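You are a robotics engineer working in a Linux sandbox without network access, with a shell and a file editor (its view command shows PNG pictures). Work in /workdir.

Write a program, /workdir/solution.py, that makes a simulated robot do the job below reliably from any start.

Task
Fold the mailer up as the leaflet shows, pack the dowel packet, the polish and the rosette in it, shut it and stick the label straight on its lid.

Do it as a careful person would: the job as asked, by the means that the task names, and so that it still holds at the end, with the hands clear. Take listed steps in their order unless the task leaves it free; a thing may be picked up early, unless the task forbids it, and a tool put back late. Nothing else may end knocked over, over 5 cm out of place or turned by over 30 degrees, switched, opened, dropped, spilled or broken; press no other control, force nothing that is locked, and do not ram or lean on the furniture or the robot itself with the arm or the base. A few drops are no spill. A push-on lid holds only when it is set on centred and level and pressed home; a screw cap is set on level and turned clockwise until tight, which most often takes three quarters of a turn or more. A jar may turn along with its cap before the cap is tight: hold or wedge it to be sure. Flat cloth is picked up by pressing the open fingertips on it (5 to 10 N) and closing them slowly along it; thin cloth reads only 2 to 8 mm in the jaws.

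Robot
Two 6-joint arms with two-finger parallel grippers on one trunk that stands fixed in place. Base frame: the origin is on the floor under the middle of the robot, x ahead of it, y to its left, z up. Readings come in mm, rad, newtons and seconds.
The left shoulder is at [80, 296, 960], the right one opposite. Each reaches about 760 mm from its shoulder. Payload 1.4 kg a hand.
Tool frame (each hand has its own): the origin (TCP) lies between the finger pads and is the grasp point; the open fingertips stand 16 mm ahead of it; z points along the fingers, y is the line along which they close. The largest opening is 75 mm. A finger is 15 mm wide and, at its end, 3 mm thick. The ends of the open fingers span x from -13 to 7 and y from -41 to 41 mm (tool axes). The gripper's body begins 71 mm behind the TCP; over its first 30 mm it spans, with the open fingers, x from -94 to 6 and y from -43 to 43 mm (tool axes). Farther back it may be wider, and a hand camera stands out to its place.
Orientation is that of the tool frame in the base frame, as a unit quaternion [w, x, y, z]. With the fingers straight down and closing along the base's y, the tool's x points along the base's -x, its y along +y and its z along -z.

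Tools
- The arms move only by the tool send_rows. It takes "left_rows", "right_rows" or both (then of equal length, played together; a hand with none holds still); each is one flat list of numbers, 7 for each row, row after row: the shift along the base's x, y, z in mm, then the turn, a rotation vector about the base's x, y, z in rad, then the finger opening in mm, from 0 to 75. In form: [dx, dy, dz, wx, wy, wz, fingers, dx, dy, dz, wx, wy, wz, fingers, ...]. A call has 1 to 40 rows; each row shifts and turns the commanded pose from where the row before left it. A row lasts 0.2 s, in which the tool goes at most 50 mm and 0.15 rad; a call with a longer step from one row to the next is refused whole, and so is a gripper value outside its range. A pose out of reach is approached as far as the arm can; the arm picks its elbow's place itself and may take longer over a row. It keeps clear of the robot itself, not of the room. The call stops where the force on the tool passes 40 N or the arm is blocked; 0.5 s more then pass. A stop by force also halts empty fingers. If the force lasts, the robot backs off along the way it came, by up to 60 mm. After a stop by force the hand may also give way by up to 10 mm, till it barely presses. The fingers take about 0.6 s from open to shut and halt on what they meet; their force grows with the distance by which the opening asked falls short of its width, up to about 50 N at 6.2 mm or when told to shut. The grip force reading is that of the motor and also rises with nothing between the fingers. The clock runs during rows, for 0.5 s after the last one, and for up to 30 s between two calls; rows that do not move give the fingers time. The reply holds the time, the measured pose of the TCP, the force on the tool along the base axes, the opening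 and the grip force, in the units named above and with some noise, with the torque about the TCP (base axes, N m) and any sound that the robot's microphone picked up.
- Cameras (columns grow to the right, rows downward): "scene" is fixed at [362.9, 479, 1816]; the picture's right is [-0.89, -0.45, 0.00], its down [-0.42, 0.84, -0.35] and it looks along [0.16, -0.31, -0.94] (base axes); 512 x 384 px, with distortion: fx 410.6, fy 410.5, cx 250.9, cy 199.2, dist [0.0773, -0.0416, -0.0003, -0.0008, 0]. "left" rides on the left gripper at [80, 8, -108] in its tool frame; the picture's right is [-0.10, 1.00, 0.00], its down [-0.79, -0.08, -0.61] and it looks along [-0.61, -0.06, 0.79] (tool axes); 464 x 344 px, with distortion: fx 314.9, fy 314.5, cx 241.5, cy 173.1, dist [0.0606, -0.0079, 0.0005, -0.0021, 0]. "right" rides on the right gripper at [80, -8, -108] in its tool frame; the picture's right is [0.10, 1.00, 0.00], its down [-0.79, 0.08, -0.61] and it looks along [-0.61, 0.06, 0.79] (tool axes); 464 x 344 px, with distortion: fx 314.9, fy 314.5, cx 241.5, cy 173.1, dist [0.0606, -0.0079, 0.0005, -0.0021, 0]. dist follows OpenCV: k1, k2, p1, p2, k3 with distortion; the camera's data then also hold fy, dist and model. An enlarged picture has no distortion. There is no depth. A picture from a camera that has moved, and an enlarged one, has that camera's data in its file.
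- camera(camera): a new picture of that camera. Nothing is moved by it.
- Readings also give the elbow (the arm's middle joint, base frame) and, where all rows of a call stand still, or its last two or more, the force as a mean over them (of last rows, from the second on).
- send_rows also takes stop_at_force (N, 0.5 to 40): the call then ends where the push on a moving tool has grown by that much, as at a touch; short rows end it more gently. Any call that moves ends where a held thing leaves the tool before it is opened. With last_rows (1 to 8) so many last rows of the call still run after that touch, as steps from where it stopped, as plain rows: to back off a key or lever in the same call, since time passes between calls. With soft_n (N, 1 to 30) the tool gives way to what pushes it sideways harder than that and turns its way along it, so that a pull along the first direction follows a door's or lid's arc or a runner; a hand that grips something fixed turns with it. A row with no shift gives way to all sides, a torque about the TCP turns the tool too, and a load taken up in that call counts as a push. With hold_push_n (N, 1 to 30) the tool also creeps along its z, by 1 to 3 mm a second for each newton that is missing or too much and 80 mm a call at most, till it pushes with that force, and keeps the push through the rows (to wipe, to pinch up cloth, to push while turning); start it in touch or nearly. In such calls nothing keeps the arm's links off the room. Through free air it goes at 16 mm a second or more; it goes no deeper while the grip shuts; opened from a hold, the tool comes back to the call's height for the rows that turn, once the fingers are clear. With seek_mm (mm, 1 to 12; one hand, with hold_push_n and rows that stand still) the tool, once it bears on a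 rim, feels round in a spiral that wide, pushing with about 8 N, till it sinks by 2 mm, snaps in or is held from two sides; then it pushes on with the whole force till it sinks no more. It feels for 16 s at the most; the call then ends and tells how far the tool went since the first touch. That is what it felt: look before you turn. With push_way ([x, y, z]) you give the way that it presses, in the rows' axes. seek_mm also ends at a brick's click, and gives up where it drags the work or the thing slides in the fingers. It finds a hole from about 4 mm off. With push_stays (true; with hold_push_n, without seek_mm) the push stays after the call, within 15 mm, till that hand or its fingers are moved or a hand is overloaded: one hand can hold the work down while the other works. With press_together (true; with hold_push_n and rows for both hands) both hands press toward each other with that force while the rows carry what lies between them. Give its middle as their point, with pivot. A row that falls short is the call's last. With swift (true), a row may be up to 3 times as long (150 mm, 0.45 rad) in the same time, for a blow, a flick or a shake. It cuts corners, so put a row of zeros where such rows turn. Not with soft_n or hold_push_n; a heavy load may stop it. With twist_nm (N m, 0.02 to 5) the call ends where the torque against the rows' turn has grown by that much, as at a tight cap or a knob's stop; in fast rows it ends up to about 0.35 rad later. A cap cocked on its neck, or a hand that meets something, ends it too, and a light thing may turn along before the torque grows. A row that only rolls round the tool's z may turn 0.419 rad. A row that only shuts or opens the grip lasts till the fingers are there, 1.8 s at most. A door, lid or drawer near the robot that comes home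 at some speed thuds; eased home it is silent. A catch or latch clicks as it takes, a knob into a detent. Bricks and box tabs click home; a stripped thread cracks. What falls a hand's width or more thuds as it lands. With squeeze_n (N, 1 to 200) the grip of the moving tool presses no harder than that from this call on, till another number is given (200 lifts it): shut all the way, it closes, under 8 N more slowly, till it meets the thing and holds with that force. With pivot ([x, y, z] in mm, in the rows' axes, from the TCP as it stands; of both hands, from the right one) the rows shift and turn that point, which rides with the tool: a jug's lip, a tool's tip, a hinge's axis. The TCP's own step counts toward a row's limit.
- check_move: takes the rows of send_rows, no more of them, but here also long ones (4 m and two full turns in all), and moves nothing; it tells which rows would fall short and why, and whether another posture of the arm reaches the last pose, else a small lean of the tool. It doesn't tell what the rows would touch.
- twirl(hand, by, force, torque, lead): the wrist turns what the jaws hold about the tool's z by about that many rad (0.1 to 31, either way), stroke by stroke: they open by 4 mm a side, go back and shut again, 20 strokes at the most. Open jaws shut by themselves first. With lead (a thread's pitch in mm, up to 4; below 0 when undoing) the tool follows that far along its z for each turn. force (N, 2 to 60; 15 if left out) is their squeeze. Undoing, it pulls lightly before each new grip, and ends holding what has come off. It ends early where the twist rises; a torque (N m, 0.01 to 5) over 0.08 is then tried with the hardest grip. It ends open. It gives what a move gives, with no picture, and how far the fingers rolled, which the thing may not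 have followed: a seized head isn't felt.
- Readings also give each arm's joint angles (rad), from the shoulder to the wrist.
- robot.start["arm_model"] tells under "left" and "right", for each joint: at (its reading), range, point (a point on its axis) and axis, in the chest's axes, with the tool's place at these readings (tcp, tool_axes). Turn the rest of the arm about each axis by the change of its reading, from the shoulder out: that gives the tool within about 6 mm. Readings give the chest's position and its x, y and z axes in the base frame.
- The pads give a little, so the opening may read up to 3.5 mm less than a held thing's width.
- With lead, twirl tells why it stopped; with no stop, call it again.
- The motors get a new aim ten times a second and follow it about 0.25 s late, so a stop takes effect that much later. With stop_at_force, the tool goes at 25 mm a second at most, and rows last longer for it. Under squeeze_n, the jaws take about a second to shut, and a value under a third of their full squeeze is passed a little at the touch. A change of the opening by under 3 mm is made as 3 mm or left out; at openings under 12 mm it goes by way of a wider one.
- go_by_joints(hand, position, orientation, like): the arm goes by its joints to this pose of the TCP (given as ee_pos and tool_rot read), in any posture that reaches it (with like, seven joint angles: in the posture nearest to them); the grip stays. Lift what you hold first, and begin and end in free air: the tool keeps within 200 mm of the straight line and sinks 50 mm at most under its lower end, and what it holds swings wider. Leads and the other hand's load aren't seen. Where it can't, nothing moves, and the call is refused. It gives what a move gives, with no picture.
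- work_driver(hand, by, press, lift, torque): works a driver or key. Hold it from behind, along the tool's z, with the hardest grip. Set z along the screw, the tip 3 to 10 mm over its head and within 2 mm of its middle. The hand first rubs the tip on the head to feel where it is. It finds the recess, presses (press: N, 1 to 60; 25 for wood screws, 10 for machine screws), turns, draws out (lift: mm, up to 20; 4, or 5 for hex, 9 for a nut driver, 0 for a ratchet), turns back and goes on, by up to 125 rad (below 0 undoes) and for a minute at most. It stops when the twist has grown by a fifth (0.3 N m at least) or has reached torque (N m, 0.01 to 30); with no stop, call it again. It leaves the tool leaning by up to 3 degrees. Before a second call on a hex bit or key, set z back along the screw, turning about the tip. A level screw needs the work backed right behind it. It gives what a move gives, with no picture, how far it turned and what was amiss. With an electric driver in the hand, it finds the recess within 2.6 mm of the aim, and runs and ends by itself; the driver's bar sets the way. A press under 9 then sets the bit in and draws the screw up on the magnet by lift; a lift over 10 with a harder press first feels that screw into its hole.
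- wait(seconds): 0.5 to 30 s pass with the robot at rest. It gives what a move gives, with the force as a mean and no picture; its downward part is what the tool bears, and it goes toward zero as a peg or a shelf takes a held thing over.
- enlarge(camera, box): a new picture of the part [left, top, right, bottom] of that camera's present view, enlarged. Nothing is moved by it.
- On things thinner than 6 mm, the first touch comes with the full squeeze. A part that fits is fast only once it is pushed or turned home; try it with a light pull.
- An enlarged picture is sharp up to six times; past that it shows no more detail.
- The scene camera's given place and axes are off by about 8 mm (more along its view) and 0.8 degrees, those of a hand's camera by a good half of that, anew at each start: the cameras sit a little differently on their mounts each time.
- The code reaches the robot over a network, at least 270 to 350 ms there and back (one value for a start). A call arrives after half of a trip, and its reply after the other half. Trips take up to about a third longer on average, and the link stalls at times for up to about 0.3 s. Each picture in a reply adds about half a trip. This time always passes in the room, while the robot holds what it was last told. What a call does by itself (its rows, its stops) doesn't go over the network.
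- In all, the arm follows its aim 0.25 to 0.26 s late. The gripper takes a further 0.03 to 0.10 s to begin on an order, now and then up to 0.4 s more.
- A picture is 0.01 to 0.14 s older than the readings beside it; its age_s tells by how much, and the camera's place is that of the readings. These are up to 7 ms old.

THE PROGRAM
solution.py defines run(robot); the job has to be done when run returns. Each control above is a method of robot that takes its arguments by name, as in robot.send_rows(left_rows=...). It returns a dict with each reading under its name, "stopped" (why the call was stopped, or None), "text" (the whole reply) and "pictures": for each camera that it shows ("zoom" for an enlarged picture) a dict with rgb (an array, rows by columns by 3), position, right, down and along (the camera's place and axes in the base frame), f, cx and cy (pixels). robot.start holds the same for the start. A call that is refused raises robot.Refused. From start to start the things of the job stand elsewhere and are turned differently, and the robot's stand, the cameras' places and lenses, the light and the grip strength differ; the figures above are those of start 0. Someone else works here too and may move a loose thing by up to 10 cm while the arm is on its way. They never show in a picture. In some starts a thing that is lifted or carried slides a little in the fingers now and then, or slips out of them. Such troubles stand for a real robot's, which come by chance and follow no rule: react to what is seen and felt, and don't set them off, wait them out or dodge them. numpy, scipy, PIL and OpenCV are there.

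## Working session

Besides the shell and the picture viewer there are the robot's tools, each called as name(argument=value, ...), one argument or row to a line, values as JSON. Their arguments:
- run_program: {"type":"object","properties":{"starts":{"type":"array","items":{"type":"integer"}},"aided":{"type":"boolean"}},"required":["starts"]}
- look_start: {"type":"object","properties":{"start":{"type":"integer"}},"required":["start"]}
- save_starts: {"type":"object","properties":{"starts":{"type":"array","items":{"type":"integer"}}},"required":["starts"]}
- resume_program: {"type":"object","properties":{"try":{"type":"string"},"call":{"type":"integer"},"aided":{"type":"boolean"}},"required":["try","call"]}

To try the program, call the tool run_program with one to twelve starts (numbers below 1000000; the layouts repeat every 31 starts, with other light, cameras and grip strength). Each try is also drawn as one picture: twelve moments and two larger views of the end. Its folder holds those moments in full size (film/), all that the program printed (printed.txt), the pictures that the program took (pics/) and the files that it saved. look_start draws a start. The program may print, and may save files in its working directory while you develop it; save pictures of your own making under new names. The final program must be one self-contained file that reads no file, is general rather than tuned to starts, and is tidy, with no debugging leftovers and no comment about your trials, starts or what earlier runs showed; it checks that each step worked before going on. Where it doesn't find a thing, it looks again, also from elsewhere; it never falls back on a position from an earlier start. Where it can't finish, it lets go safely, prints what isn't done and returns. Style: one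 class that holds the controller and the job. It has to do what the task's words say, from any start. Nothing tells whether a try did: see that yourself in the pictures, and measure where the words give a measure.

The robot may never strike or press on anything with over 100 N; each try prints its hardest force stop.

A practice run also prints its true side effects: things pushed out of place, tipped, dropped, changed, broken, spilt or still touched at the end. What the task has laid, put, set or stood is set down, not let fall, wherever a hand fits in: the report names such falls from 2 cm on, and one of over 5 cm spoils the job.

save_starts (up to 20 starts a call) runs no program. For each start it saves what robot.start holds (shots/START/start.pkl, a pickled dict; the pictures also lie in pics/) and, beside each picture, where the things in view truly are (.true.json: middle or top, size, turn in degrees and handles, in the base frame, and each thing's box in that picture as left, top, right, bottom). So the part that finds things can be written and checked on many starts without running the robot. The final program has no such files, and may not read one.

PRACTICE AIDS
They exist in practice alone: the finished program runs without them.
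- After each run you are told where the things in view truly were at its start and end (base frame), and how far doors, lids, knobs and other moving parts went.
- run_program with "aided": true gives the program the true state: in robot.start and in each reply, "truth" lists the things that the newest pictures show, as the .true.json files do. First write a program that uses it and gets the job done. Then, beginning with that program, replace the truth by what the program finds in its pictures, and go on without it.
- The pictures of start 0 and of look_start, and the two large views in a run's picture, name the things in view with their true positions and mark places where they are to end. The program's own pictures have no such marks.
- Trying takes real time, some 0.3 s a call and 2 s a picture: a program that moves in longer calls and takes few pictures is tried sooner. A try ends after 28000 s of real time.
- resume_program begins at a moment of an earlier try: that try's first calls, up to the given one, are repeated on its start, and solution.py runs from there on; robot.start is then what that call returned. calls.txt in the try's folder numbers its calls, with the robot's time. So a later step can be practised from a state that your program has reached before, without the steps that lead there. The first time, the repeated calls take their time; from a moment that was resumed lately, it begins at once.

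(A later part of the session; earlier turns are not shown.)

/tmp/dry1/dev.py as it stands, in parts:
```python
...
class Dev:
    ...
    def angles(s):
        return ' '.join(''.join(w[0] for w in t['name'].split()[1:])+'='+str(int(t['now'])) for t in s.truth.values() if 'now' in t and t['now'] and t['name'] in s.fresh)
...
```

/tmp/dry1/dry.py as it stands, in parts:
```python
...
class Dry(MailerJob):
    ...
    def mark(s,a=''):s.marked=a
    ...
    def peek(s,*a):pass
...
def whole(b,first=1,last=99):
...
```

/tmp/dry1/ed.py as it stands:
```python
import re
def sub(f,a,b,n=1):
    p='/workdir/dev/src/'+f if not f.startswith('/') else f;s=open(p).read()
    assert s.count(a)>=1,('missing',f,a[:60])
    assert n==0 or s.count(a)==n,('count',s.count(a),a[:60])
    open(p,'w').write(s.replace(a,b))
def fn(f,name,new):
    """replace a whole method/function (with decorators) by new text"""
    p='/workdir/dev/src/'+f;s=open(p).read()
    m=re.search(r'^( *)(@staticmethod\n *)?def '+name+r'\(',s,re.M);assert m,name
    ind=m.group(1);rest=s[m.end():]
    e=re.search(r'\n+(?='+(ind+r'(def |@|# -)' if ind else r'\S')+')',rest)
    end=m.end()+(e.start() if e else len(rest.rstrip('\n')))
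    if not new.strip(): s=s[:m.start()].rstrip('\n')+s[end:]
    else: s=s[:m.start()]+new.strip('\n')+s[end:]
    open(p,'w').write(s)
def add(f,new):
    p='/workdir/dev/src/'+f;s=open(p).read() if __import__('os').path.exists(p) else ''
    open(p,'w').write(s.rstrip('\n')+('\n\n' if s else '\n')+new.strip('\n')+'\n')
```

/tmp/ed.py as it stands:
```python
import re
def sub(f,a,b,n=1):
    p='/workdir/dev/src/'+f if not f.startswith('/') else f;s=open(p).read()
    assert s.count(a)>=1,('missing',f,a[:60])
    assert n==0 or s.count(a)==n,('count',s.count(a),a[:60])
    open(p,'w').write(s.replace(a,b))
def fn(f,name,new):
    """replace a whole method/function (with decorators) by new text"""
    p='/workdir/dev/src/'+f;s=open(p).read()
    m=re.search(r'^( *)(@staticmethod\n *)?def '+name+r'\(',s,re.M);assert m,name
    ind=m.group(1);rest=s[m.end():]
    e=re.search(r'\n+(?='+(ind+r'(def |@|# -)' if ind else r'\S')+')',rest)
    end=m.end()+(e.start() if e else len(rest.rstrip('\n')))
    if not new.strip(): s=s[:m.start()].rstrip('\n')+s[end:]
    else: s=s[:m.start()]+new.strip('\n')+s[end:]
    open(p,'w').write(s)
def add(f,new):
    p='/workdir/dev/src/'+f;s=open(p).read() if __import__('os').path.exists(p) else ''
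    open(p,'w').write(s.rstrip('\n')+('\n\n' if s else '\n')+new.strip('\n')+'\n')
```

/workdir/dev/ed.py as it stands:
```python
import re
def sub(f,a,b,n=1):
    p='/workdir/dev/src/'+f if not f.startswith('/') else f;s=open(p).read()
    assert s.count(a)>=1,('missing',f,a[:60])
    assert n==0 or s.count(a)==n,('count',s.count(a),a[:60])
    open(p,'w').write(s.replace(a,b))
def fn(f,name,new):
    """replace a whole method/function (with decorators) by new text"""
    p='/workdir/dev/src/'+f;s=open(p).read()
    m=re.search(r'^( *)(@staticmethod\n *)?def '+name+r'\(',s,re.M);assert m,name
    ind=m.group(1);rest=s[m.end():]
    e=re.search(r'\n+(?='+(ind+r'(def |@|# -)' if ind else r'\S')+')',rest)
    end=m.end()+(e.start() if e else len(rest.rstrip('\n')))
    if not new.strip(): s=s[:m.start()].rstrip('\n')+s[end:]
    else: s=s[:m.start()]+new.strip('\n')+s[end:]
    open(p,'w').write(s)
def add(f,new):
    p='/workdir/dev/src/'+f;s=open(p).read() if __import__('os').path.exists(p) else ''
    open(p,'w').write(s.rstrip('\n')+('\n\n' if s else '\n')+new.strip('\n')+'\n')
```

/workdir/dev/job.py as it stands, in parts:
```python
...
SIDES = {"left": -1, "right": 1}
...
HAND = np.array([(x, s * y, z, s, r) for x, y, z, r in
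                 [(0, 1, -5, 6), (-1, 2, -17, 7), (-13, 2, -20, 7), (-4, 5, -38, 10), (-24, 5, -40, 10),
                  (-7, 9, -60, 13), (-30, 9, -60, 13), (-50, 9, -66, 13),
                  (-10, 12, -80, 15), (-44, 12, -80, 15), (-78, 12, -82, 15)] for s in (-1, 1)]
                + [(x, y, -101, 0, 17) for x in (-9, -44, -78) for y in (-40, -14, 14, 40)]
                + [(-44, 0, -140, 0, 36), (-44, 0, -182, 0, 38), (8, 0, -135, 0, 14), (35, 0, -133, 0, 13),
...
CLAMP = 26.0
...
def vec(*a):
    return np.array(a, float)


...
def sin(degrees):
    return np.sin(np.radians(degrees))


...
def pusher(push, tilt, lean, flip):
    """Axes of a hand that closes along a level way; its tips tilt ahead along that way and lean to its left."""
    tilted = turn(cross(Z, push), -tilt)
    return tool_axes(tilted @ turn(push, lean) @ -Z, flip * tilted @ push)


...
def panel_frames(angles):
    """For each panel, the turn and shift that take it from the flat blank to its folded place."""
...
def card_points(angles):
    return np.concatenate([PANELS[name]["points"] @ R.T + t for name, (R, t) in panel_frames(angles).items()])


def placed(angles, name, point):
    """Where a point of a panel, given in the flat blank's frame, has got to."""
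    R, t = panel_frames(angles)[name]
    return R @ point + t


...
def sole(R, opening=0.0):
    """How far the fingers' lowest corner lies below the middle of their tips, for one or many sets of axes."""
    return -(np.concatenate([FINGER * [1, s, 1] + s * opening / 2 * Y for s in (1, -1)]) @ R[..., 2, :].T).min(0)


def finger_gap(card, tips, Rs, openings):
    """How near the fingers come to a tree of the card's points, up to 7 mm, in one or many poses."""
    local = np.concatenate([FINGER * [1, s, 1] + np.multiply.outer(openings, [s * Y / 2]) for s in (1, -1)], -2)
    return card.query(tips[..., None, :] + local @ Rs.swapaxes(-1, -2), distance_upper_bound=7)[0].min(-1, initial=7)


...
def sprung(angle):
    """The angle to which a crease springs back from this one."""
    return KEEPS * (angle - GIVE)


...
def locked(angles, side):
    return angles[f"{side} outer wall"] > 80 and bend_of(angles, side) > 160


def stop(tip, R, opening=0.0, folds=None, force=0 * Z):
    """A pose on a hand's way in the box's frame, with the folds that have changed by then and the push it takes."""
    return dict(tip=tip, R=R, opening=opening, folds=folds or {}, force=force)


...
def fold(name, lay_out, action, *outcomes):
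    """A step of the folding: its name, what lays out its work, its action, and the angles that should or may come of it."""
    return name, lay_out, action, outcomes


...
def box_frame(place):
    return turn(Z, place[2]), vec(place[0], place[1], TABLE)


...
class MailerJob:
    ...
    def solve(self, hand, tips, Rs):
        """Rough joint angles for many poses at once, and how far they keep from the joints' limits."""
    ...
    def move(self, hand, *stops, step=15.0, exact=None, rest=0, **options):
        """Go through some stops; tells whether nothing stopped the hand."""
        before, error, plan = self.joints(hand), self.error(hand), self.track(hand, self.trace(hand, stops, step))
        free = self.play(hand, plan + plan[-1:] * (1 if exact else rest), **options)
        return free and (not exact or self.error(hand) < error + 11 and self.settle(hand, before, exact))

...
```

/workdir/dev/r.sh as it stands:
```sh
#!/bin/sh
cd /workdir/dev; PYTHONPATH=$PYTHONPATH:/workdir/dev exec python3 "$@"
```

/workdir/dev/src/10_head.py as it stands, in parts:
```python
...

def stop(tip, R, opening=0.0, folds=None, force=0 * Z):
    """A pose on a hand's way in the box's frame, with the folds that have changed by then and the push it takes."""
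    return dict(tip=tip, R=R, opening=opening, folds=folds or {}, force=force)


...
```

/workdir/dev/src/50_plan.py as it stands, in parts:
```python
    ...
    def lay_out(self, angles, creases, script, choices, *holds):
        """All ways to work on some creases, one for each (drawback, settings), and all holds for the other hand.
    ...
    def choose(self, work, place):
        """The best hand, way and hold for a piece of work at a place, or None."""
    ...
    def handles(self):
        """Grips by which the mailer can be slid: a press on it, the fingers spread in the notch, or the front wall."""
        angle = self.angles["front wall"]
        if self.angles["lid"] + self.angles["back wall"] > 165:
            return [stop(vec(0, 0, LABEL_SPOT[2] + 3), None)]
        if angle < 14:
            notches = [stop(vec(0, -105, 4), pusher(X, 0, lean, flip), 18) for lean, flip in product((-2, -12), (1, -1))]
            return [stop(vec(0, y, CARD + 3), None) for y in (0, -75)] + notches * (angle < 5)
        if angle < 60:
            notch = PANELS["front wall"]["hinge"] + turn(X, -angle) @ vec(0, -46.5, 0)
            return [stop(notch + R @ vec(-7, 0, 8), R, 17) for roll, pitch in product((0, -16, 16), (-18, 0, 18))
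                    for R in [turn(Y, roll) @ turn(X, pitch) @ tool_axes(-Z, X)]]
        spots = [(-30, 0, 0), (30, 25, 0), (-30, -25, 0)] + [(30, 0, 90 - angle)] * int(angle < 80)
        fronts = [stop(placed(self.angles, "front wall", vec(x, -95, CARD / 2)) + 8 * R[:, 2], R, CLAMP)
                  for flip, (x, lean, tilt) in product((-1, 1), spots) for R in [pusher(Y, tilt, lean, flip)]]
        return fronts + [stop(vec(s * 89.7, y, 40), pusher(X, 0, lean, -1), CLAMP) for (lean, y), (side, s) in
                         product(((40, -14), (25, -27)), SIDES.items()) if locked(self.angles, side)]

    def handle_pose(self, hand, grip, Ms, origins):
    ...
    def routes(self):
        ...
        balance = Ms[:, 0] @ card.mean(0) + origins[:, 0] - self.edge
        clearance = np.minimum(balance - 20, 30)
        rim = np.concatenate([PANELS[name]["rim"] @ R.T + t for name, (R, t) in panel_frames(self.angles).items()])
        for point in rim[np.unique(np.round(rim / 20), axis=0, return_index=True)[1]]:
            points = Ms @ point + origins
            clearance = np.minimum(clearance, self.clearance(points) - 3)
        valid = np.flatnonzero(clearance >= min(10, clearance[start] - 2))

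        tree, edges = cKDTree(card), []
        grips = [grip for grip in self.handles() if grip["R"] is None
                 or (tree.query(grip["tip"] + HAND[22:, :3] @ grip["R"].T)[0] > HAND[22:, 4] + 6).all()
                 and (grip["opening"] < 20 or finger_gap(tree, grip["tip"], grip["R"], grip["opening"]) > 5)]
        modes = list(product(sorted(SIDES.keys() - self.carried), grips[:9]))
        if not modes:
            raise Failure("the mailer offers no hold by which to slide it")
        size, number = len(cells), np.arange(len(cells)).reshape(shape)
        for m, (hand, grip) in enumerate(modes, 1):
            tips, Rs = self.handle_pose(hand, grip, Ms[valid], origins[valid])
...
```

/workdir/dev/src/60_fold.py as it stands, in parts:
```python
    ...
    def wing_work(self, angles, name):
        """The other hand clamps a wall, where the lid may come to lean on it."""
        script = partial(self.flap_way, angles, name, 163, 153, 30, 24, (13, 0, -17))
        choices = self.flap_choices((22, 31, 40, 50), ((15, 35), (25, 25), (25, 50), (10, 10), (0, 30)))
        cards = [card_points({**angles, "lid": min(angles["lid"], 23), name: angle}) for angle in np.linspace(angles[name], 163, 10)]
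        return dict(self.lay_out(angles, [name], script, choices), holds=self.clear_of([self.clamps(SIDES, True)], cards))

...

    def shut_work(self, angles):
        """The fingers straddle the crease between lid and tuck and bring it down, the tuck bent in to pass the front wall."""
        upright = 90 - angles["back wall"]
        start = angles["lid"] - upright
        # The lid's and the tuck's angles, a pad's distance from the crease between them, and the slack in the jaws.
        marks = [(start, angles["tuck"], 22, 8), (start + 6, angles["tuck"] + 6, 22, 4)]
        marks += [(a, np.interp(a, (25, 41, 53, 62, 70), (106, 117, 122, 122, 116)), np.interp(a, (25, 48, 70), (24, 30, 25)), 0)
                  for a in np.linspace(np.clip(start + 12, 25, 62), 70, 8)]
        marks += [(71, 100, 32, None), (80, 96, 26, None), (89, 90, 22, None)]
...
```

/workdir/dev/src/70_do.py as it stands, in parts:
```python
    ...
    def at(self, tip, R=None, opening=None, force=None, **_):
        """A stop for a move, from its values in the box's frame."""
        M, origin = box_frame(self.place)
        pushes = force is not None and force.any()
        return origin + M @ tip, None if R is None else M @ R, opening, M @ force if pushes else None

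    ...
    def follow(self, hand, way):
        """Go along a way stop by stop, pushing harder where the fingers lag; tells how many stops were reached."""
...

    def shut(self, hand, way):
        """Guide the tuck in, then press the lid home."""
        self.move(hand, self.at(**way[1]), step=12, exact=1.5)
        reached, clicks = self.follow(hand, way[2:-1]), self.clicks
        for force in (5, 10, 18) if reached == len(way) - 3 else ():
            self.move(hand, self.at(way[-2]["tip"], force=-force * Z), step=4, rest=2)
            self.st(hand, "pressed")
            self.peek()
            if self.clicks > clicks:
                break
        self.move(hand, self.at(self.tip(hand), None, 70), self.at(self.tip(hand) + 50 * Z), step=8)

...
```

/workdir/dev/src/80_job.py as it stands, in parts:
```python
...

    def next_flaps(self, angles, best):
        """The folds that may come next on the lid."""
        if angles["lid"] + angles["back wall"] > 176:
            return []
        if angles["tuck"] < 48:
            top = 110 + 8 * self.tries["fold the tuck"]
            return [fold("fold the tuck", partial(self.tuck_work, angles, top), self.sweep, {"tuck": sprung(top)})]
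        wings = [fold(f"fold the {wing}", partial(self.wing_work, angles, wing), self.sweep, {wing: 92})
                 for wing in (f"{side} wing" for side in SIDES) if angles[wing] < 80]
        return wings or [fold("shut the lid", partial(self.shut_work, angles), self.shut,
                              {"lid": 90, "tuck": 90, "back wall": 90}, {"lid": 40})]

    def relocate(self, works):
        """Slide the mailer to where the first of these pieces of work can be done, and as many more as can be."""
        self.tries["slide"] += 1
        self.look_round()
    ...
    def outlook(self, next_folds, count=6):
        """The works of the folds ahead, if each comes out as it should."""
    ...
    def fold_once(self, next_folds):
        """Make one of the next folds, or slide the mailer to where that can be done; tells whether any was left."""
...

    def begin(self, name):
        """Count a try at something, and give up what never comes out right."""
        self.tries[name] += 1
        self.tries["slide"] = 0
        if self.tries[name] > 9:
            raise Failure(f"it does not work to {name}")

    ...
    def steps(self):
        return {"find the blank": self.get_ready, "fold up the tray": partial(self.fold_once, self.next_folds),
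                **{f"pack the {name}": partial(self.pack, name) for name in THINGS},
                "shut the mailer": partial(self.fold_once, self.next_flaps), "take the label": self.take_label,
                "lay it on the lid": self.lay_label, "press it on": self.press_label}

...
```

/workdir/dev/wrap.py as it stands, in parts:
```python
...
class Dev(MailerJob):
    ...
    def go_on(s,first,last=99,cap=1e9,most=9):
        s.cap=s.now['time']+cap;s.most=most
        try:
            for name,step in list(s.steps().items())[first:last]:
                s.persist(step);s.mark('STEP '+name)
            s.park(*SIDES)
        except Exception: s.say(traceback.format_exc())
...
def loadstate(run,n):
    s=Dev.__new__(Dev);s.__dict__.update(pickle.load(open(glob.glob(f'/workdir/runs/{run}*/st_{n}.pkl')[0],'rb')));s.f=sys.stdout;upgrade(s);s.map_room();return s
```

```bash
cd /workdir/dev; cat > /tmp/e1.py <<'EOF'
from ed import *
fn('60_fold.py','shut_work','''    def enter_work(self, angles):
        """The fingers straddle the crease between lid and tuck and bring it down, the tuck bent in to pass the front wall."""
        upright = 90 - angles["back wall"]
        lid, tuck = angles["lid"] - upright, angles["tuck"]
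        seat = max(40, lid + 10)
        # The lid's and the tuck's angles, a pad's distance from their crease, the hand's tilt, the jaws' slack, the push.
        marks = [(lid, tuck, 35, -12, 8, 0), (0.6 * lid + 0.4 * seat - 6, tuck + 12, 38, -14, 5, 1.4),
                 (0.15 * lid + 0.85 * seat + 2, tuck - 5, 37, -9, 1, 1.8), (seat - 4, 86, 36, -5, -1, 2),
                 (seat + 3, 104, 37, -3, 1, 2.1), (seat / 2 + 30, 123, 36, 7, -1, 2.3), (67, 116, 34, 23, -5, 2.2),
                 (70, 105, 37, 30, -8, 1.9), (74, 100, 34, 18, None, 2.5), (78, 97, 32, 8, None, 2.8)]

        def script(tilts, lean, flip):
            way = []
            for *folds, reach, tilt, slack, push in marks:
                folds = {"lid": folds[0] + upright, "tuck": folds[1]}
                frames, R = panel_frames({**angles, **folds}), pusher(Y, np.clip(tilt, *tilts), lean, flip)
                (top, on_top), (front, on_front), closing = frames["lid"], frames["tuck"], flip * R[:, 1]
                if slack is None:
                    opening = reach + 30 - tilt
                    tip = top @ vec(0, 204 - reach, 0) + on_top - opening / 2 * closing
                else:
                    pad = front @ vec(0, 204 + reach, 0) + on_front
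                    opening = min((on_top - pad) @ top[:, 2] / (closing @ top[:, 2]) + slack, 73)
                    tip = pad + opening / 2 * closing
                way.append(stop(tip - 7 * abs(sin(lean)) * R[:, 2], R, opening, folds, -push * Z))
            above = [{**way[0], "tip": way[0]["tip"] + height * Z} for height in (50, 18)]
            return above + way + [{**way[-1], "tip": tip + 50 * Z}]

        choices = [(abs(lean) / 4 + (30 - tilts[1]) + (tilts[0] + 12) / 3, tilts, lean, flip) for tilts, lean, flip in
                   product(((-12, 30), (-3, 30), (-10, 25), (0, 25)), (-20, -10, 0, 10, 20), (1, -1))]
        return self.lay_out(angles, ["lid"], script, choices)

    def home_work(self, angles):
        """Both fingertips press the lid home near its front edge."""
        def script(across, tilt, flip):
            R, way = pusher(X, 0, tilt, flip), []
            for angle, push in zip(np.linspace(angles["lid"] - 2, 91, 5), (0, 3, 4, 4, 6)):
                tip = placed({**angles, "lid": angle}, "lid", vec(across, 184, 0)) + sole(R) * Z
                way.append(stop(tip, R, 28, {"lid": angle}, -push * Z))
            return [stop(way[0]["tip"] + height * Z, R, 28) for height in (45, 10)] + way + [stop(tip + 50 * Z, R, 28)]

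        choices = [(abs(tilt) / 10 + abs(across) / 10, across, tilt, flip)
                   for across, tilt, flip in product((-25, 0, 25), range(-45, 46, 15), (1, -1))]
        return self.lay_out(angles, ["lid"], script, choices)
''')
fn('70_do.py','shut','''    def shut(self, hand, way):
        self.move(hand, self.at(**way[1]), step=12, exact=1.5)
        reached = self.follow(hand, way[2:-1])
        self.peek()
        opening = None if reached == len(way) - 3 else 70
        self.move(hand, self.at(self.tip(hand), None, opening), self.at(self.tip(hand) + 50 * Z), step=8)
''')
fn('80_job.py','next_flaps','''    def next_flaps(self, angles, best):
        """The folds that may come next on the lid. Only the spring of its tuck holds it shut, so that is bent sparingly."""
        lowered, home = angles["lid"] + angles["back wall"] - 90, {"lid": 90, "tuck": 90, "back wall": 90}
        if lowered > 86 - self.tries["press the lid home"]:
            return []
        if lowered > 60:
            return [fold("press the lid home", partial(self.home_work, angles), self.shut, home)]
        if angles["tuck"] < 58 - 3 * self.tries["fold the tuck"]:
            top = 117 + 5 * self.tries["fold the tuck"]
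            return [fold("fold the tuck", partial(self.tuck_work, angles, top), self.sweep, {"tuck": sprung(top)})]
        wings = [fold(f"fold the {wing}", partial(self.wing_work, angles, wing), self.sweep, {wing: 92})
                 for wing in (f"{side} wing" for side in SIDES) if angles[wing] < 80]
        return wings or [fold("put the tuck in", partial(self.enter_work, angles), self.shut,
                              {**home, "lid": 76, "tuck": 98}, {"lid": 40, "tuck": 68})]
''')
sub('50_plan.py','''        return fronts + [stop(vec(s * 89.7, y, 40), pusher(X, 0, lean, -1), CLAMP) for (lean, y), (side, s) in
                         product(((40, -14), (25, -27)), SIDES.items()) if locked(self.angles, side)]
''','''        sides = [stop(vec(s * 89.7, y, z), pusher(X, 0, lean, flip), CLAMP) for (y, z, lean, flip), (side, s) in
                 product(((-14, 40, 40, -1), (-27, 40, 25, -1), (-12, 46, 25, 1), (0, 46, 30, 1)), SIDES.items())
                 if locked(self.angles, side)]
        shallow = [stop(vec(x, -51.6, 46), pusher(Y, 0, lean, flip), CLAMP)
                   for x, lean, flip in product((-29, 29), (-30, 30), (1, -1)) if self.angles["tuck"] > 40]
        return fronts + sides + shallow
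''')
EOF
./r.sh /tmp/e1.py; sh build.sh; cat > /tmp/t1.py <<'EOF'
from dry import *
b=Dry(loadstate('081',1028),quiet=False)
for lid in (5,15,20,23,27):
  for wing in (0,92):
    b.angles.update({'lid':lid,'tuck':66,'left wing':wing,'right wing':wing})
    tree=cKDTree(card_points(b.angles))
    H=b.handles()
    ok=[i for i,grip in enumerate(H) if (tree.query(grip["tip"] + HAND[22:, :3] @ grip["R"].T)[0] > HAND[22:, 4] + 6).all() and finger_gap(tree, grip["tip"], grip["R"], grip["opening"]) > 5]
    print(lid,wing,ok)
for i,g in enumerate(H): print(i,g['tip'].round(),g['R'][:,2].round(2),g['R'][:,0].round(2))
EOF
./r.sh /tmp/t1.py
```

```text
5 0 [0, 2, 3, 4, 10, 11, 12, 13, 15, 16, 19, 20]
5 92 [3, 10, 11, 12, 13]
15 0 [2, 4, 10, 11, 12, 13, 15, 20]
15 92 [10, 11, 12, 13]
20 0 [2, 4, 10, 11, 12, 13, 15, 20]
20 92 [10, 11, 12, 13]
23 0 [10, 11, 12, 13]
23 92 [10, 11, 12, 13]
27 0 [10, 11]
27 92 [10, 11]
0 [-30. -52.  37.] [ 0.  0. -1.] [1. 0. 0.]
1 [ 27. -52.  38.] [-0.42  0.   -0.91] [ 0.91  0.   -0.42]
2 [-27. -52.  38.] [ 0.42  0.   -0.91] [0.91 0.   0.42]
3 [-30. -52.  37.] [ 0.  0. -1.] [-1.  0.  0.]
4 [ 27. -52.  38.] [-0.42  0.   -0.91] [-0.91  0.    0.42]
5 [-27. -52.  38.] [ 0.42  0.   -0.91] [-0.91  0.   -0.42]
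6 [-90. -14.  40.] [ 0.    0.64 -0.77] [-0.   -0.77 -0.64]
7 [ 90. -14.  40.] [ 0.    0.64 -0.77] [-0.   -0.77 -0.64]
8 [-90. -27.  40.] [ 0.    0.42 -0.91] [-0.   -0.91 -0.42]
9 [ 90. -27.  40.] [ 0.    0.42 -0.91] [-0.   -0.91 -0.42]
10 [-90. -12.  46.] [ 0.    0.42 -0.91] [-0.    0.91  0.42]
11 [ 90. -12.  46.] [ 0.    0.42 -0.91] [-0.    0.91  0.42]
12 [-90.   0.  46.] [ 0.    0.5  -0.87] [-0.    0.87  0.5 ]
13 [90.  0. 46.] [ 0.    0.5  -0.87] [-0.    0.87  0.5 ]
14 [-29. -52.  46.] [ 0.5   0.   -0.87] [-0.87  0.   -0.5 ]
15 [-29. -52.  46.] [ 0.5   0.   -0.87] [0.87 0.   0.5 ]
16 [-29. -52.  46.] [-0.5   0.   -0.87] [-0.87  0.    0.5 ]
17 [-29. -52.  46.] [-0.5   0.   -0.87] [ 0.87  0.   -0.5 ]
18 [ 29. -52.  46.] [ 0.5   0.   -0.87] [-0.87  0.   -0.5 ]
19 [ 29. -52.  46.] [ 0.5   0.   -0.87] [0.87 0.   0.5 ]
20 [ 29. -52.  46.] [-0.5   0.   -0.87] [-0.87  0.    0.5 ]
21 [ 29. -52.  46.] [-0.5   0.   -0.87] [ 0.87  0.   -0.5 ]
```

```bash
cd /workdir/dev; cat > /tmp/e1.py <<'EOF'
from ed import *
sub('50_plan.py','''        shallow = [stop(vec(x, -51.6, 46), pusher(Y, 0, lean, flip), CLAMP)
                   for x, lean, flip in product((-29, 29), (-30, 30), (1, -1)) if self.angles["tuck"] > 40]
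        return fronts + sides + shallow
''','''        return fronts + sides
''')
sub('50_plan.py','''        tree, edges = cKDTree(card), []
''','''        tree, edges = cKDTree(card_points(pushed_back(self.angles))), []
''')
sub('60_fold.py','''        cards = [card_points({**angles, "lid": min(angles["lid"], 23), name: angle}) for angle in np.linspace(angles[name], 163, 10)]
''','''        cards = [card_points({**pushed_back(angles), name: angle}) for angle in np.linspace(angles[name], 163, 10)]
''')
sub('10_head.py','''def stop(tip''','''def pushed_back(angles):
    """The folds with an open lid as far back as a hand that reaches under it may push it."""
    return {**angles, "lid": 23} if 23 < angles["lid"] < 50 else angles


def stop(tip''')
sub('60_fold.py','''(-20, -10, 0, 10, 20), (1, -1))]
        return self.lay_out(angles, ["lid"], script, choices)''','''(-20, -10, 0, 10, 20), (1, -1))]
        return self.lay_out(angles, ["lid", "front wall"], script, choices)''')
sub('80_job.py','''    def begin(self, name):''','''    def shut_once(self):
        """With its tuck folded the mailer is hard to slide, so it first goes to where the whole lid can be worked on."""
        if not self.tries["fold the tuck"] and not self.tries["slide"]:
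            works = self.outlook(self.next_flaps)
            if not all((plan := self.choose(work, self.place)) and plan["score"] > -8 for work in works):
                self.relocate(works)
                self.mark("relocated")
        return self.fold_once(self.next_flaps)

    def begin(self, name):''')
sub('80_job.py','''"shut the mailer": partial(self.fold_once, self.next_flaps),''','''"shut the mailer": self.shut_once,''')
EOF
./r.sh /tmp/e1.py; sh build.sh; cat > /tmp/t1.py <<'EOF'
from dry import *
b=Dry(loadstate('079',939),quiet=False);b.tries.clear()
print({k:round(v) for k,v in b.angles.items()},b.place)
ws=b.outlook(b.next_flaps)
for w in ws:
    p=b.choose(w,b.place);print(p and (p['hand'],p['settings'],p['score']))
w=ws[3];print(w['gap'])
for s in w['ways'][4]: print(s['tip'].round(1),round(s['opening'],1),s['R'][:,2].round(2),s['folds'])
whole(b,5)
EOF
./r.sh /tmp/t1.py
```

```text
{'front wall': 90, 'back wall': 90, 'lid': 12, 'tuck': 0, 'left front ear': 89, 'right front ear': 89, 'left back ear': 89, 'right back ear': 89, 'left wing': 0, 'right wing': 0, 'left outer wall': 89, 'right outer wall': 89, 'left wall top': 86, 'right wall top': 86, 'left inner wall': 92, 'right inner wall': 92} [ 391.85195407  103.48053369 -102.90813614]
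('left', (0.0, 0, 35, 0, -1), np.float64(11.191835466388838))
('left', (1.0, 40, (15, 35), 45), np.float64(11.033356119966506))
('right', (1.2, 22, (15, 35), 0), np.float64(7.938849927918614))
('left', (8.0, (-3, 30), -20, -1), np.float64(3.4281234251862074))
('left', (0.0, 0, 0, -1), np.float64(15.0))
[7. 7. 7. 7. 7. 7. 7. 7. 7. 7. 7. 7. 7. 7. 7. 7. 7. 7. 7. 7. 7. 7. 7. 7.
 7. 7. 7. 7. 7. 7. 7. 7. 7. 7. 7. 7. 7. 7. 7. 7.]
[  0.   20.  206.5] 43.8 [ 0.   -0.21 -0.98] {'lid': np.float64(11.8879960483999), 'tuck': 65.92}
[  0.   20.  174.5] 43.8 [ 0.   -0.21 -0.98] {'lid': np.float64(11.8879960483999), 'tuck': 65.92}
[  0.   20.  156.5] 43.8 [ 0.   -0.21 -0.98] {'lid': np.float64(11.8879960483999), 'tuck': 65.92}
[  0.    9.1 142.9] 48.8 [ 0.   -0.21 -0.98] {'lid': np.float64(17.33279762903994), 'tuck': 77.92}
[  0.  -21.2 125.2] 49.3 [ 0.   -0.16 -0.99] {'lid': np.float64(38.20819940725998), 'tuck': 60.92}
[  0.  -13.6 115. ] 48.4 [ 0.   -0.09 -1.  ] {'lid': 36.5, 'tuck': 86}
[ 0.  -9.5 95.5] 55.4 [ 0.   -0.05 -1.  ] {'lid': 43.5, 'tuck': 104}
[ 0.  -8.4 85.5] 43.5 [ 0.    0.12 -0.99] {'lid': 50.5, 'tuck': 123}
[  0.  -20.5  67.2] 40.5 [ 0.    0.39 -0.92] {'lid': 67.5, 'tuck': 116}
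[  0.  -28.3  62. ] 41.1 [ 0.    0.5  -0.87] {'lid': 70.5, 'tuck': 105}
[  0.  -32.3  66.9] 46 [ 0.    0.31 -0.95] {'lid': 74.5, 'tuck': 100}
[  0.  -40.3  66.2] 54 [ 0.    0.14 -0.99] {'lid': 78.5, 'tuck': 97}
[  0.  -40.3 116.2] 54 [ 0.    0.14 -0.99] {'lid': 78.5, 'tuck': 97}
    fold fold the tuck 11.2
    plan left (0.0, 0, 35, 0, -1) 11.2 [66.0, 44.1, 94.1] [-0.9, 0.1, -0.4] [0.0, -1.0, -0.2] 26.0 0.0
  ftt:l 11    fold fold the left wing 11.0
    plan left (1.0, 40, (15, 35), 45) 11.0 [89.7, 6.0, 42.0] [0.0, 0.4, -0.9] [1.0, 0.0, 0.0] 26.0 0.0
  ftlw:l 11    fold fold the right wing 7.9
    plan right (1.2, 22, (15, 35), 0) 7.9 [-89.7, -12.0, 42.0] [0.0, 0.8, -0.6] [-1.0, 0.0, 0.0] 26.0 0.0
  ftrw:r 8    fold put the tuck in 3.4
    plan left (8.0, (-3, 30), -20, -1) 3.4
  ptti:l 3    fold press the lid home 15.0
    plan left (0.0, 0, 0, -1) 15.0
  ptlh:l 15 <stm>    label right (0.0, 1, [52, 0, -1]) 15.0 (array([ 582.80603027, -161.95866394,  815.        ]), np.float64(-150.14734077453613)) {'name': 'label', 'centre': [587.0, -159.0, 815.0], 'size': [60.0, 80.0, 0.0], 'yaw': -59.0, 'tilt': 0, 'foot_top_z': [815.0, 816.0]}
    near (array([ 582.80603027, -161.95866394,  815.        ]), np.float64(-150.14734077453613))
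 <ttl> <liotl>    plan left (0.0, 1, 0, -1) 15.0
  :l 15 <pio>  | 402s cpu 8
```

```bash
cd /workdir/dev; cat > /tmp/e1.py <<'EOF'
from ed import *
sub('60_fold.py','''(abs(lean) / 4 + (30 - tilts[1])''','''(lean ** 2 / 25 + (30 - tilts[1])''')
sub('80_job.py','''plan["score"] > -8 for work''','''plan["score"] > 0 for work''')
EOF
./r.sh /tmp/e1.py; sh build.sh; cat > /tmp/t1.py <<'EOF'
from dry import *
b=Dry(loadstate('079',939),quiet=False);b.tries.clear()
whole(b,5)
EOF
./r.sh /tmp/t1.py
```

```text
    fold fold the tuck 11.2
    plan left (0.0, 0, 35, 0, -1) 11.2 [66.0, 44.1, 94.1] [-0.9, 0.1, -0.4] [0.0, -1.0, -0.2] 26.0 0.0
  ftt:l 11    fold fold the left wing 11.0
    plan left (1.0, 40, (15, 35), 45) 11.0 [89.7, 6.0, 42.0] [0.0, 0.4, -0.9] [1.0, 0.0, 0.0] 26.0 0.0
  ftlw:l 11    fold fold the right wing 7.9
    plan right (1.2, 22, (15, 35), 0) 7.9 [-89.7, -12.0, 42.0] [0.0, 0.8, -0.6] [-1.0, 0.0, 0.0] 26.0 0.0
  ftrw:r 8    fold put the tuck in 0.4
    plan left (13.0, (0, 25), -10, -1) 0.4
  ptti:l 0    fold press the lid home 15.0
    plan left (0.0, 0, 0, -1) 15.0
  ptlh:l 15 <stm>    label right (0.0, 1, [52, 0, -1]) 15.0 (array([ 582.80603027, -161.95866394,  815.        ]), np.float64(-150.14734077453613)) {'name': 'label', 'centre': [587.0, -159.0, 815.0], 'size': [60.0, 80.0, 0.0], 'yaw': -59.0, 'tilt': 0, 'foot_top_z': [815.0, 816.0]}
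    near (array([ 582.80603027, -161.95866394,  815.        ]), np.float64(-150.14734077453613))
 <ttl> <liotl>    plan left (0.0, 1, 0, -1) 15.0
  :l 15 <pio>  | 403s cpu 8
```

```bash
cd /workdir/dev; cat > /tmp/e1.py <<'EOF'
from ed import *
sub('80_job.py','''plan["score"] > 0 for work''','''plan["score"] > 4 for work''')
EOF
./r.sh /tmp/e1.py; sh build.sh; ./r.sh /tmp/t1.py
cat > /workdir/solution.py <<'EOF'
import sys; sys.path.insert(0,'/workdir/dev')
from wrap import *
def run(robot):
    b=Dev(robot,('079',939));b.tries.clear();b.now=robot.start
    b.watched=('put the tuck in','press the lid home');b.stop_before=('take the label',)
    b.go_on(5,6,cap=1000,most=2)
EOF
```

```text
    best 350.0 5 40
    target [391.9, -16.5, -65.4] ('left', 9, array([391.85195407, -16.51946631, -65.40813614]))
    fold fold the tuck 12.0
    plan right (0.0, 0, 35, 0, 1) 12.0 [-66.0, 44.1, 94.1] [0.9, 0.1, -0.4] [0.0, 1.0, 0.2] 26.0 0.0
  ftt:r 12    fold fold the left wing 12.3
    plan left (1.2, 22, (15, 35), 180) 12.3 [29.0, -51.6, 42.0] [-0.5, 0.0, -0.9] [0.0, 1.0, 0.0] 26.0 0.0
  ftlw:l 12    fold fold the right wing 11.2
    plan right (0.5, 40, (10, 10), 180) 11.2 [-89.7, 6.0, 42.0] [0.0, 0.4, -0.9] [1.0, 0.0, 0.0] 26.0 0.0
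  ftrw:r 11    fold put the tuck in 2.7
    plan right (7.0, (-3, 30), 10, 1) 2.7
  ptti:r 3    fold press the lid home 15.0
    plan left (0.0, 0, 0, -1) 15.0
  ptlh:l 15 <stm>    label right (0.0, 1, [52, 0, 1]) 15.0 (array([ 582.80603027, -161.95866394,  815.        ]), np.float64(-150.14734077453613)) {'name': 'label', 'centre': [587.0, -159.0, 815.0], 'size': [60.0, 80.0, 0.0], 'yaw': -59.0, 'tilt': 0, 'foot_top_z': [815.0, 816.0]}
    near (array([ 582.80603027, -161.95866394,  815.        ]), np.float64(-150.14734077453613))
 <ttl> <liotl>    plan left (0.0, 1, 0, 1) 15.0
  :l 15 <pio>  | 442s cpu 20
```

```bash
cd /workdir/dev; cat > /tmp/t2.py <<'EOF'
from dry import *
b=Dry(loadstate('079',939),quiet=False);b.tries.clear()
ws=b.outlook(b.next_flaps);w=ws[3]
print(b.edge)
for place in ([392,103,-103],[392,-16,-65],[392,150,-90],[392,250,-90],[430,280,-90],[360,280,-90]):
  M,o=box_frame(vec(*place))
  for hand in SIDES:
    for i in (4,5):
        q,sl=b.solve(hand,o+w['tip'][i]@M.T,M@w['R'][i])
        if sl.min()>-.4: print(place,hand,w['settings'][i],sl.round(2))
print(b.chain['left']['range'])
EOF
./r.sh /tmp/t2.py
```

```text
246.0
[392, 103, -103] left (0.0, (-12, 30), 0, -1) [-0.25 -0.1  -0.02  0.07  0.21  0.21  0.21  0.19  0.16  0.15  0.16  0.17
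  0.17]
[392, 103, -103] right (0.0, (-12, 30), 0, -1) [-0.3  -0.3  -0.3  -0.3  -0.3  -0.3  -0.3  -0.3   0.21  0.33  0.15 -0.09
 -0.3 ]
[392, -16, -65] left (0.0, (-12, 30), 0, 1) [-0.36 -0.3  -0.3  -0.3  -0.19  0.01  0.13  0.31  0.53  0.58  0.49  0.42
  0.24]
[392, -16, -65] right (0.0, (-12, 30), 0, 1) [-0.39 -0.16 -0.05  0.07  0.25  0.25  0.25  0.23  0.2   0.19  0.2   0.21
  0.21]
[392, -16, -65] right (0.0, (-12, 30), 0, -1) [-0.36 -0.31 -0.3  -0.06  0.27  0.39  0.5   0.8   1.    0.84  1.01  0.96
  0.78]
[392, 150, -90] left (0.0, (-12, 30), 0, 1) [-0.24 -0.08 -0.01  0.08  0.29  0.4   0.51  0.77  0.83  0.69  0.88  0.9
  0.71]
[392, 150, -90] left (0.0, (-12, 30), 0, -1) [-0.13  0.    0.07  0.14  0.1   0.1   0.1   0.07  0.02 -0.    0.01  0.03
  0.03]
[392, 150, -90] right (0.0, (-12, 30), 0, -1) [-0.3  -0.3  -0.3  -0.3  -0.3  -0.3  -0.3  -0.3  -0.11  0.23 -0.3  -0.3
 -0.3 ]
[392, 250, -90] left (0.0, (-12, 30), 0, 1) [-0.12  0.01  0.08  0.15  0.35  0.46  0.57  0.84  0.61  0.45  0.66  0.82
  0.77]
[392, 250, -90] left (0.0, (-12, 30), 0, -1) [-0.1   0.03  0.1   0.17  0.36  0.38  0.38  0.38  0.38  0.37  0.38  0.38
  0.38]
[392, 250, -90] right (0.0, (-12, 30), 0, -1) [-0.3 -0.3 -0.3 -0.3 -0.3 -0.3 -0.3 -0.3 -0.3 -0.3 -0.3 -0.3 -0.3]
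[430, 280, -90] left (0.0, (-12, 30), 0, 1) [-0.26 -0.1  -0.03  0.06  0.28  0.4   0.51  0.75  0.73  0.55  0.78  0.77
  0.75]
[430, 280, -90] left (0.0, (-12, 30), 0, -1) [-0.24 -0.09 -0.02  0.07  0.29  0.41  0.46  0.47  0.48  0.48  0.48  0.48
  0.48]
[430, 280, -90] right (0.0, (-12, 30), 0, -1) [-0.3 -0.3 -0.3 -0.3 -0.3 -0.3 -0.3 -0.3 -0.3 -0.3 -0.3 -0.3 -0.3]
[360, 280, -90] left (0.0, (-12, 30), 0, 1) [-0.03  0.09  0.16  0.23  0.4   0.51  0.62  0.8   0.45  0.29  0.5   0.65
  0.76]
[360, 280, -90] left (0.0, (-12, 30), 0, -1) [-0.03  0.09  0.16  0.23  0.4   0.48  0.48  0.49  0.43  0.26  0.48  0.51
  0.51]
[360, 280, -90] right (0.0, (-12, 30), 0, -1) [-0.3 -0.3 -0.3 -0.3 -0.3 -0.3 -0.3 -0.3 -0.3 -0.3 -0.3 -0.3 -0.3]
[[-2.58309  3.01942]
 [-1.53589  2.05949]
 [ 0.03491  3.05433]
 [-1.53589  1.53589]
 [ 0.03491  3.10669]
 [-2.05949  2.05949]]
```

```bash
cd /workdir/dev; cat > /tmp/e1.py <<'EOF'
from ed import *
sub('60_fold.py','''            above = [{**way[0], "tip": way[0]["tip"] + height * Z} for height in (50, 18)]
''','''            above = [stop(way[0]["tip"] + height * Z, pusher(Y, tilt, lean, flip), way[0]["opening"])
                     for height, tilt in ((45, 10), (18, 0))]
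''')
sub('60_fold.py','''product(((-12, 30), (-3, 30), (-10, 25), (0, 25)),''','''product(((-12, 30), (-7, 30), (-3, 30), (-7, 25), (0, 25)),''')
EOF
./r.sh /tmp/e1.py; sh build.sh; ./r.sh /tmp/t1.py
```

```text
    fold fold the tuck 11.2
    plan left (0.0, 0, 35, 0, -1) 11.2 [66.0, 44.1, 94.1] [-0.9, 0.1, -0.4] [0.0, -1.0, -0.2] 26.0 0.0
  ftt:l 11    fold fold the left wing 11.0
    plan left (1.0, 40, (15, 35), 45) 11.0 [89.7, 6.0, 42.0] [0.0, 0.4, -0.9] [1.0, 0.0, 0.0] 26.0 0.0
  ftlw:l 11    fold fold the right wing 7.9
    plan right (1.2, 22, (15, 35), 0) 7.9 [-89.7, -12.0, 42.0] [0.0, 0.8, -0.6] [-1.0, 0.0, 0.0] 26.0 0.0
  ftrw:r 8    fold put the tuck in 10.1
    plan left (3.0, (-3, 30), 0, 1) 10.1
  ptti:l 10    fold press the lid home 15.0
    plan left (0.0, 0, 0, -1) 15.0
  ptlh:l 15 <stm>    label right (0.0, 1, [52, 0, -1]) 15.0 (array([ 582.80603027, -161.95866394,  815.        ]), np.float64(-150.14734077453613)) {'name': 'label', 'centre': [587.0, -159.0, 815.0], 'size': [60.0, 80.0, 0.0], 'yaw': -59.0, 'tilt': 0, 'foot_top_z': [815.0, 816.0]}
    near (array([ 582.80603027, -161.95866394,  815.        ]), np.float64(-150.14734077453613))
 <ttl> <liotl>    plan left (0.0, 1, 0, -1) 15.0
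  :l 15 <pio>  | 407s cpu 8
```

resume_program(
  try="079_start20",
  call=939,
  aided=true,
)

```text
start 20: the program ran to its end; ended at 3083 s after 99 calls; force stops 0; side effects: none; picture: runs/082_start20/film.png
truly, at the start (base frame, mm): mailer middle [453.0, 93.0, 741.0], turned -108.0 degrees; dowel packet middle [427.0, -198.0, 750.0], turned 113.0 degrees; mailer inside top [456.0, 92.0, 743.0], turned -108.0 degrees; polish middle [323.0, -365.0, 749.0], turned -75.0 degrees; rosette middle [418.0, -281.0, 749.0], turned 3.0 degrees; label middle [587.0, -159.0, 815.0], turned -59.0 degrees; mailer right front ear middle [346.0, 10.0, 741.0], turned to -0.0 degrees (shut 90.0, open 0.0); mailer front wall middle [378.0, 117.0, 741.0], turned to 0.0 degrees (shut 90.0, open 0.0); mailer right outer wall middle [416.0, -21.0, 741.0], turned to -0.0 degrees (shut 90.0, open 0.0); mailer right wall top middle [407.0, -49.0, 741.0], turned to -0.0 degrees (shut 90.0, open 0.0); mailer right inner wall middle [398.0, -77.0, 741.0], turned to 0.0 degrees (shut 90.0, open 0.0); mailer left front ear middle [413.0, 224.0, 741.0], turned to -0.0 degrees (shut 90.0, open 0.0); mailer right back ear middle [492.0, -37.0, 741.0], turned to 0.0 degrees (shut 90.0, open 0.0); mailer back wall middle [527.0, 70.0, 741.0], turned to -0.0 degrees (shut 90.0, open 0.0); mailer left outer wall middle [489.0, 208.0, 741.0], turned to -0.0 degrees (shut 90.0, open 0.0); label feeder middle [624.0, -137.0, 777.0], turned -59.0 degrees
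truly, at the end (base frame, mm): mailer middle [402.0, 107.0, 741.0], turned -101.0 degrees; dowel packet middle [427.0, -198.0, 750.0], turned 113.0 degrees; mailer inside top [406.0, 106.0, 743.0], turned -101.0 degrees; polish middle [323.0, -365.0, 749.0], turned -75.0 degrees; rosette middle [418.0, -281.0, 749.0], turned 3.0 degrees; label middle [587.0, -159.0, 815.0], turned -59.0 degrees; hinge packet middle [455.0, 485.0, 749.0], turned -98.0 degrees; glide packet middle [500.0, 390.0, 750.0], turned -86.0 degrees
truly, parts that move: mailer right front ear turns from 90 (shut) to 0 (open) degrees: -0 at the start, -0 to -0 on the way, -0 at the end; mailer front wall turns from 90 (shut) to 0 (open) degrees: 0 at the start, 0 to 89.5 on the way, 89.5 at the end; mailer right outer wall turns from 90 (shut) to 0 (open) degrees: -0 at the start, -0 to 90.5 on the way, 89.6 at the end; mailer right wall top turns from 90 (shut) to 0 (open) degrees: -0 at the start, -0 to 80.5 on the way, 80 at the end; mailer right inner wall turns from 90 (shut) to 0 (open) degrees: 0 at the start, 0 to 100.5 on the way, 99.1 at the end; mailer left front ear turns from 90 (shut) to 0 (open) degrees: -0 at the start, -0 to 89.4 on the way, 89.4 at the end; mailer right back ear turns from 90 (shut) to 0 (open) degrees: 0 at the start, 0 to 0 on the way, 0 at the end; mailer back wall turns from 90 (shut) to 0 (open) degrees: -0 at the start, -0 to 91.1 on the way, 90.8 at the end
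```

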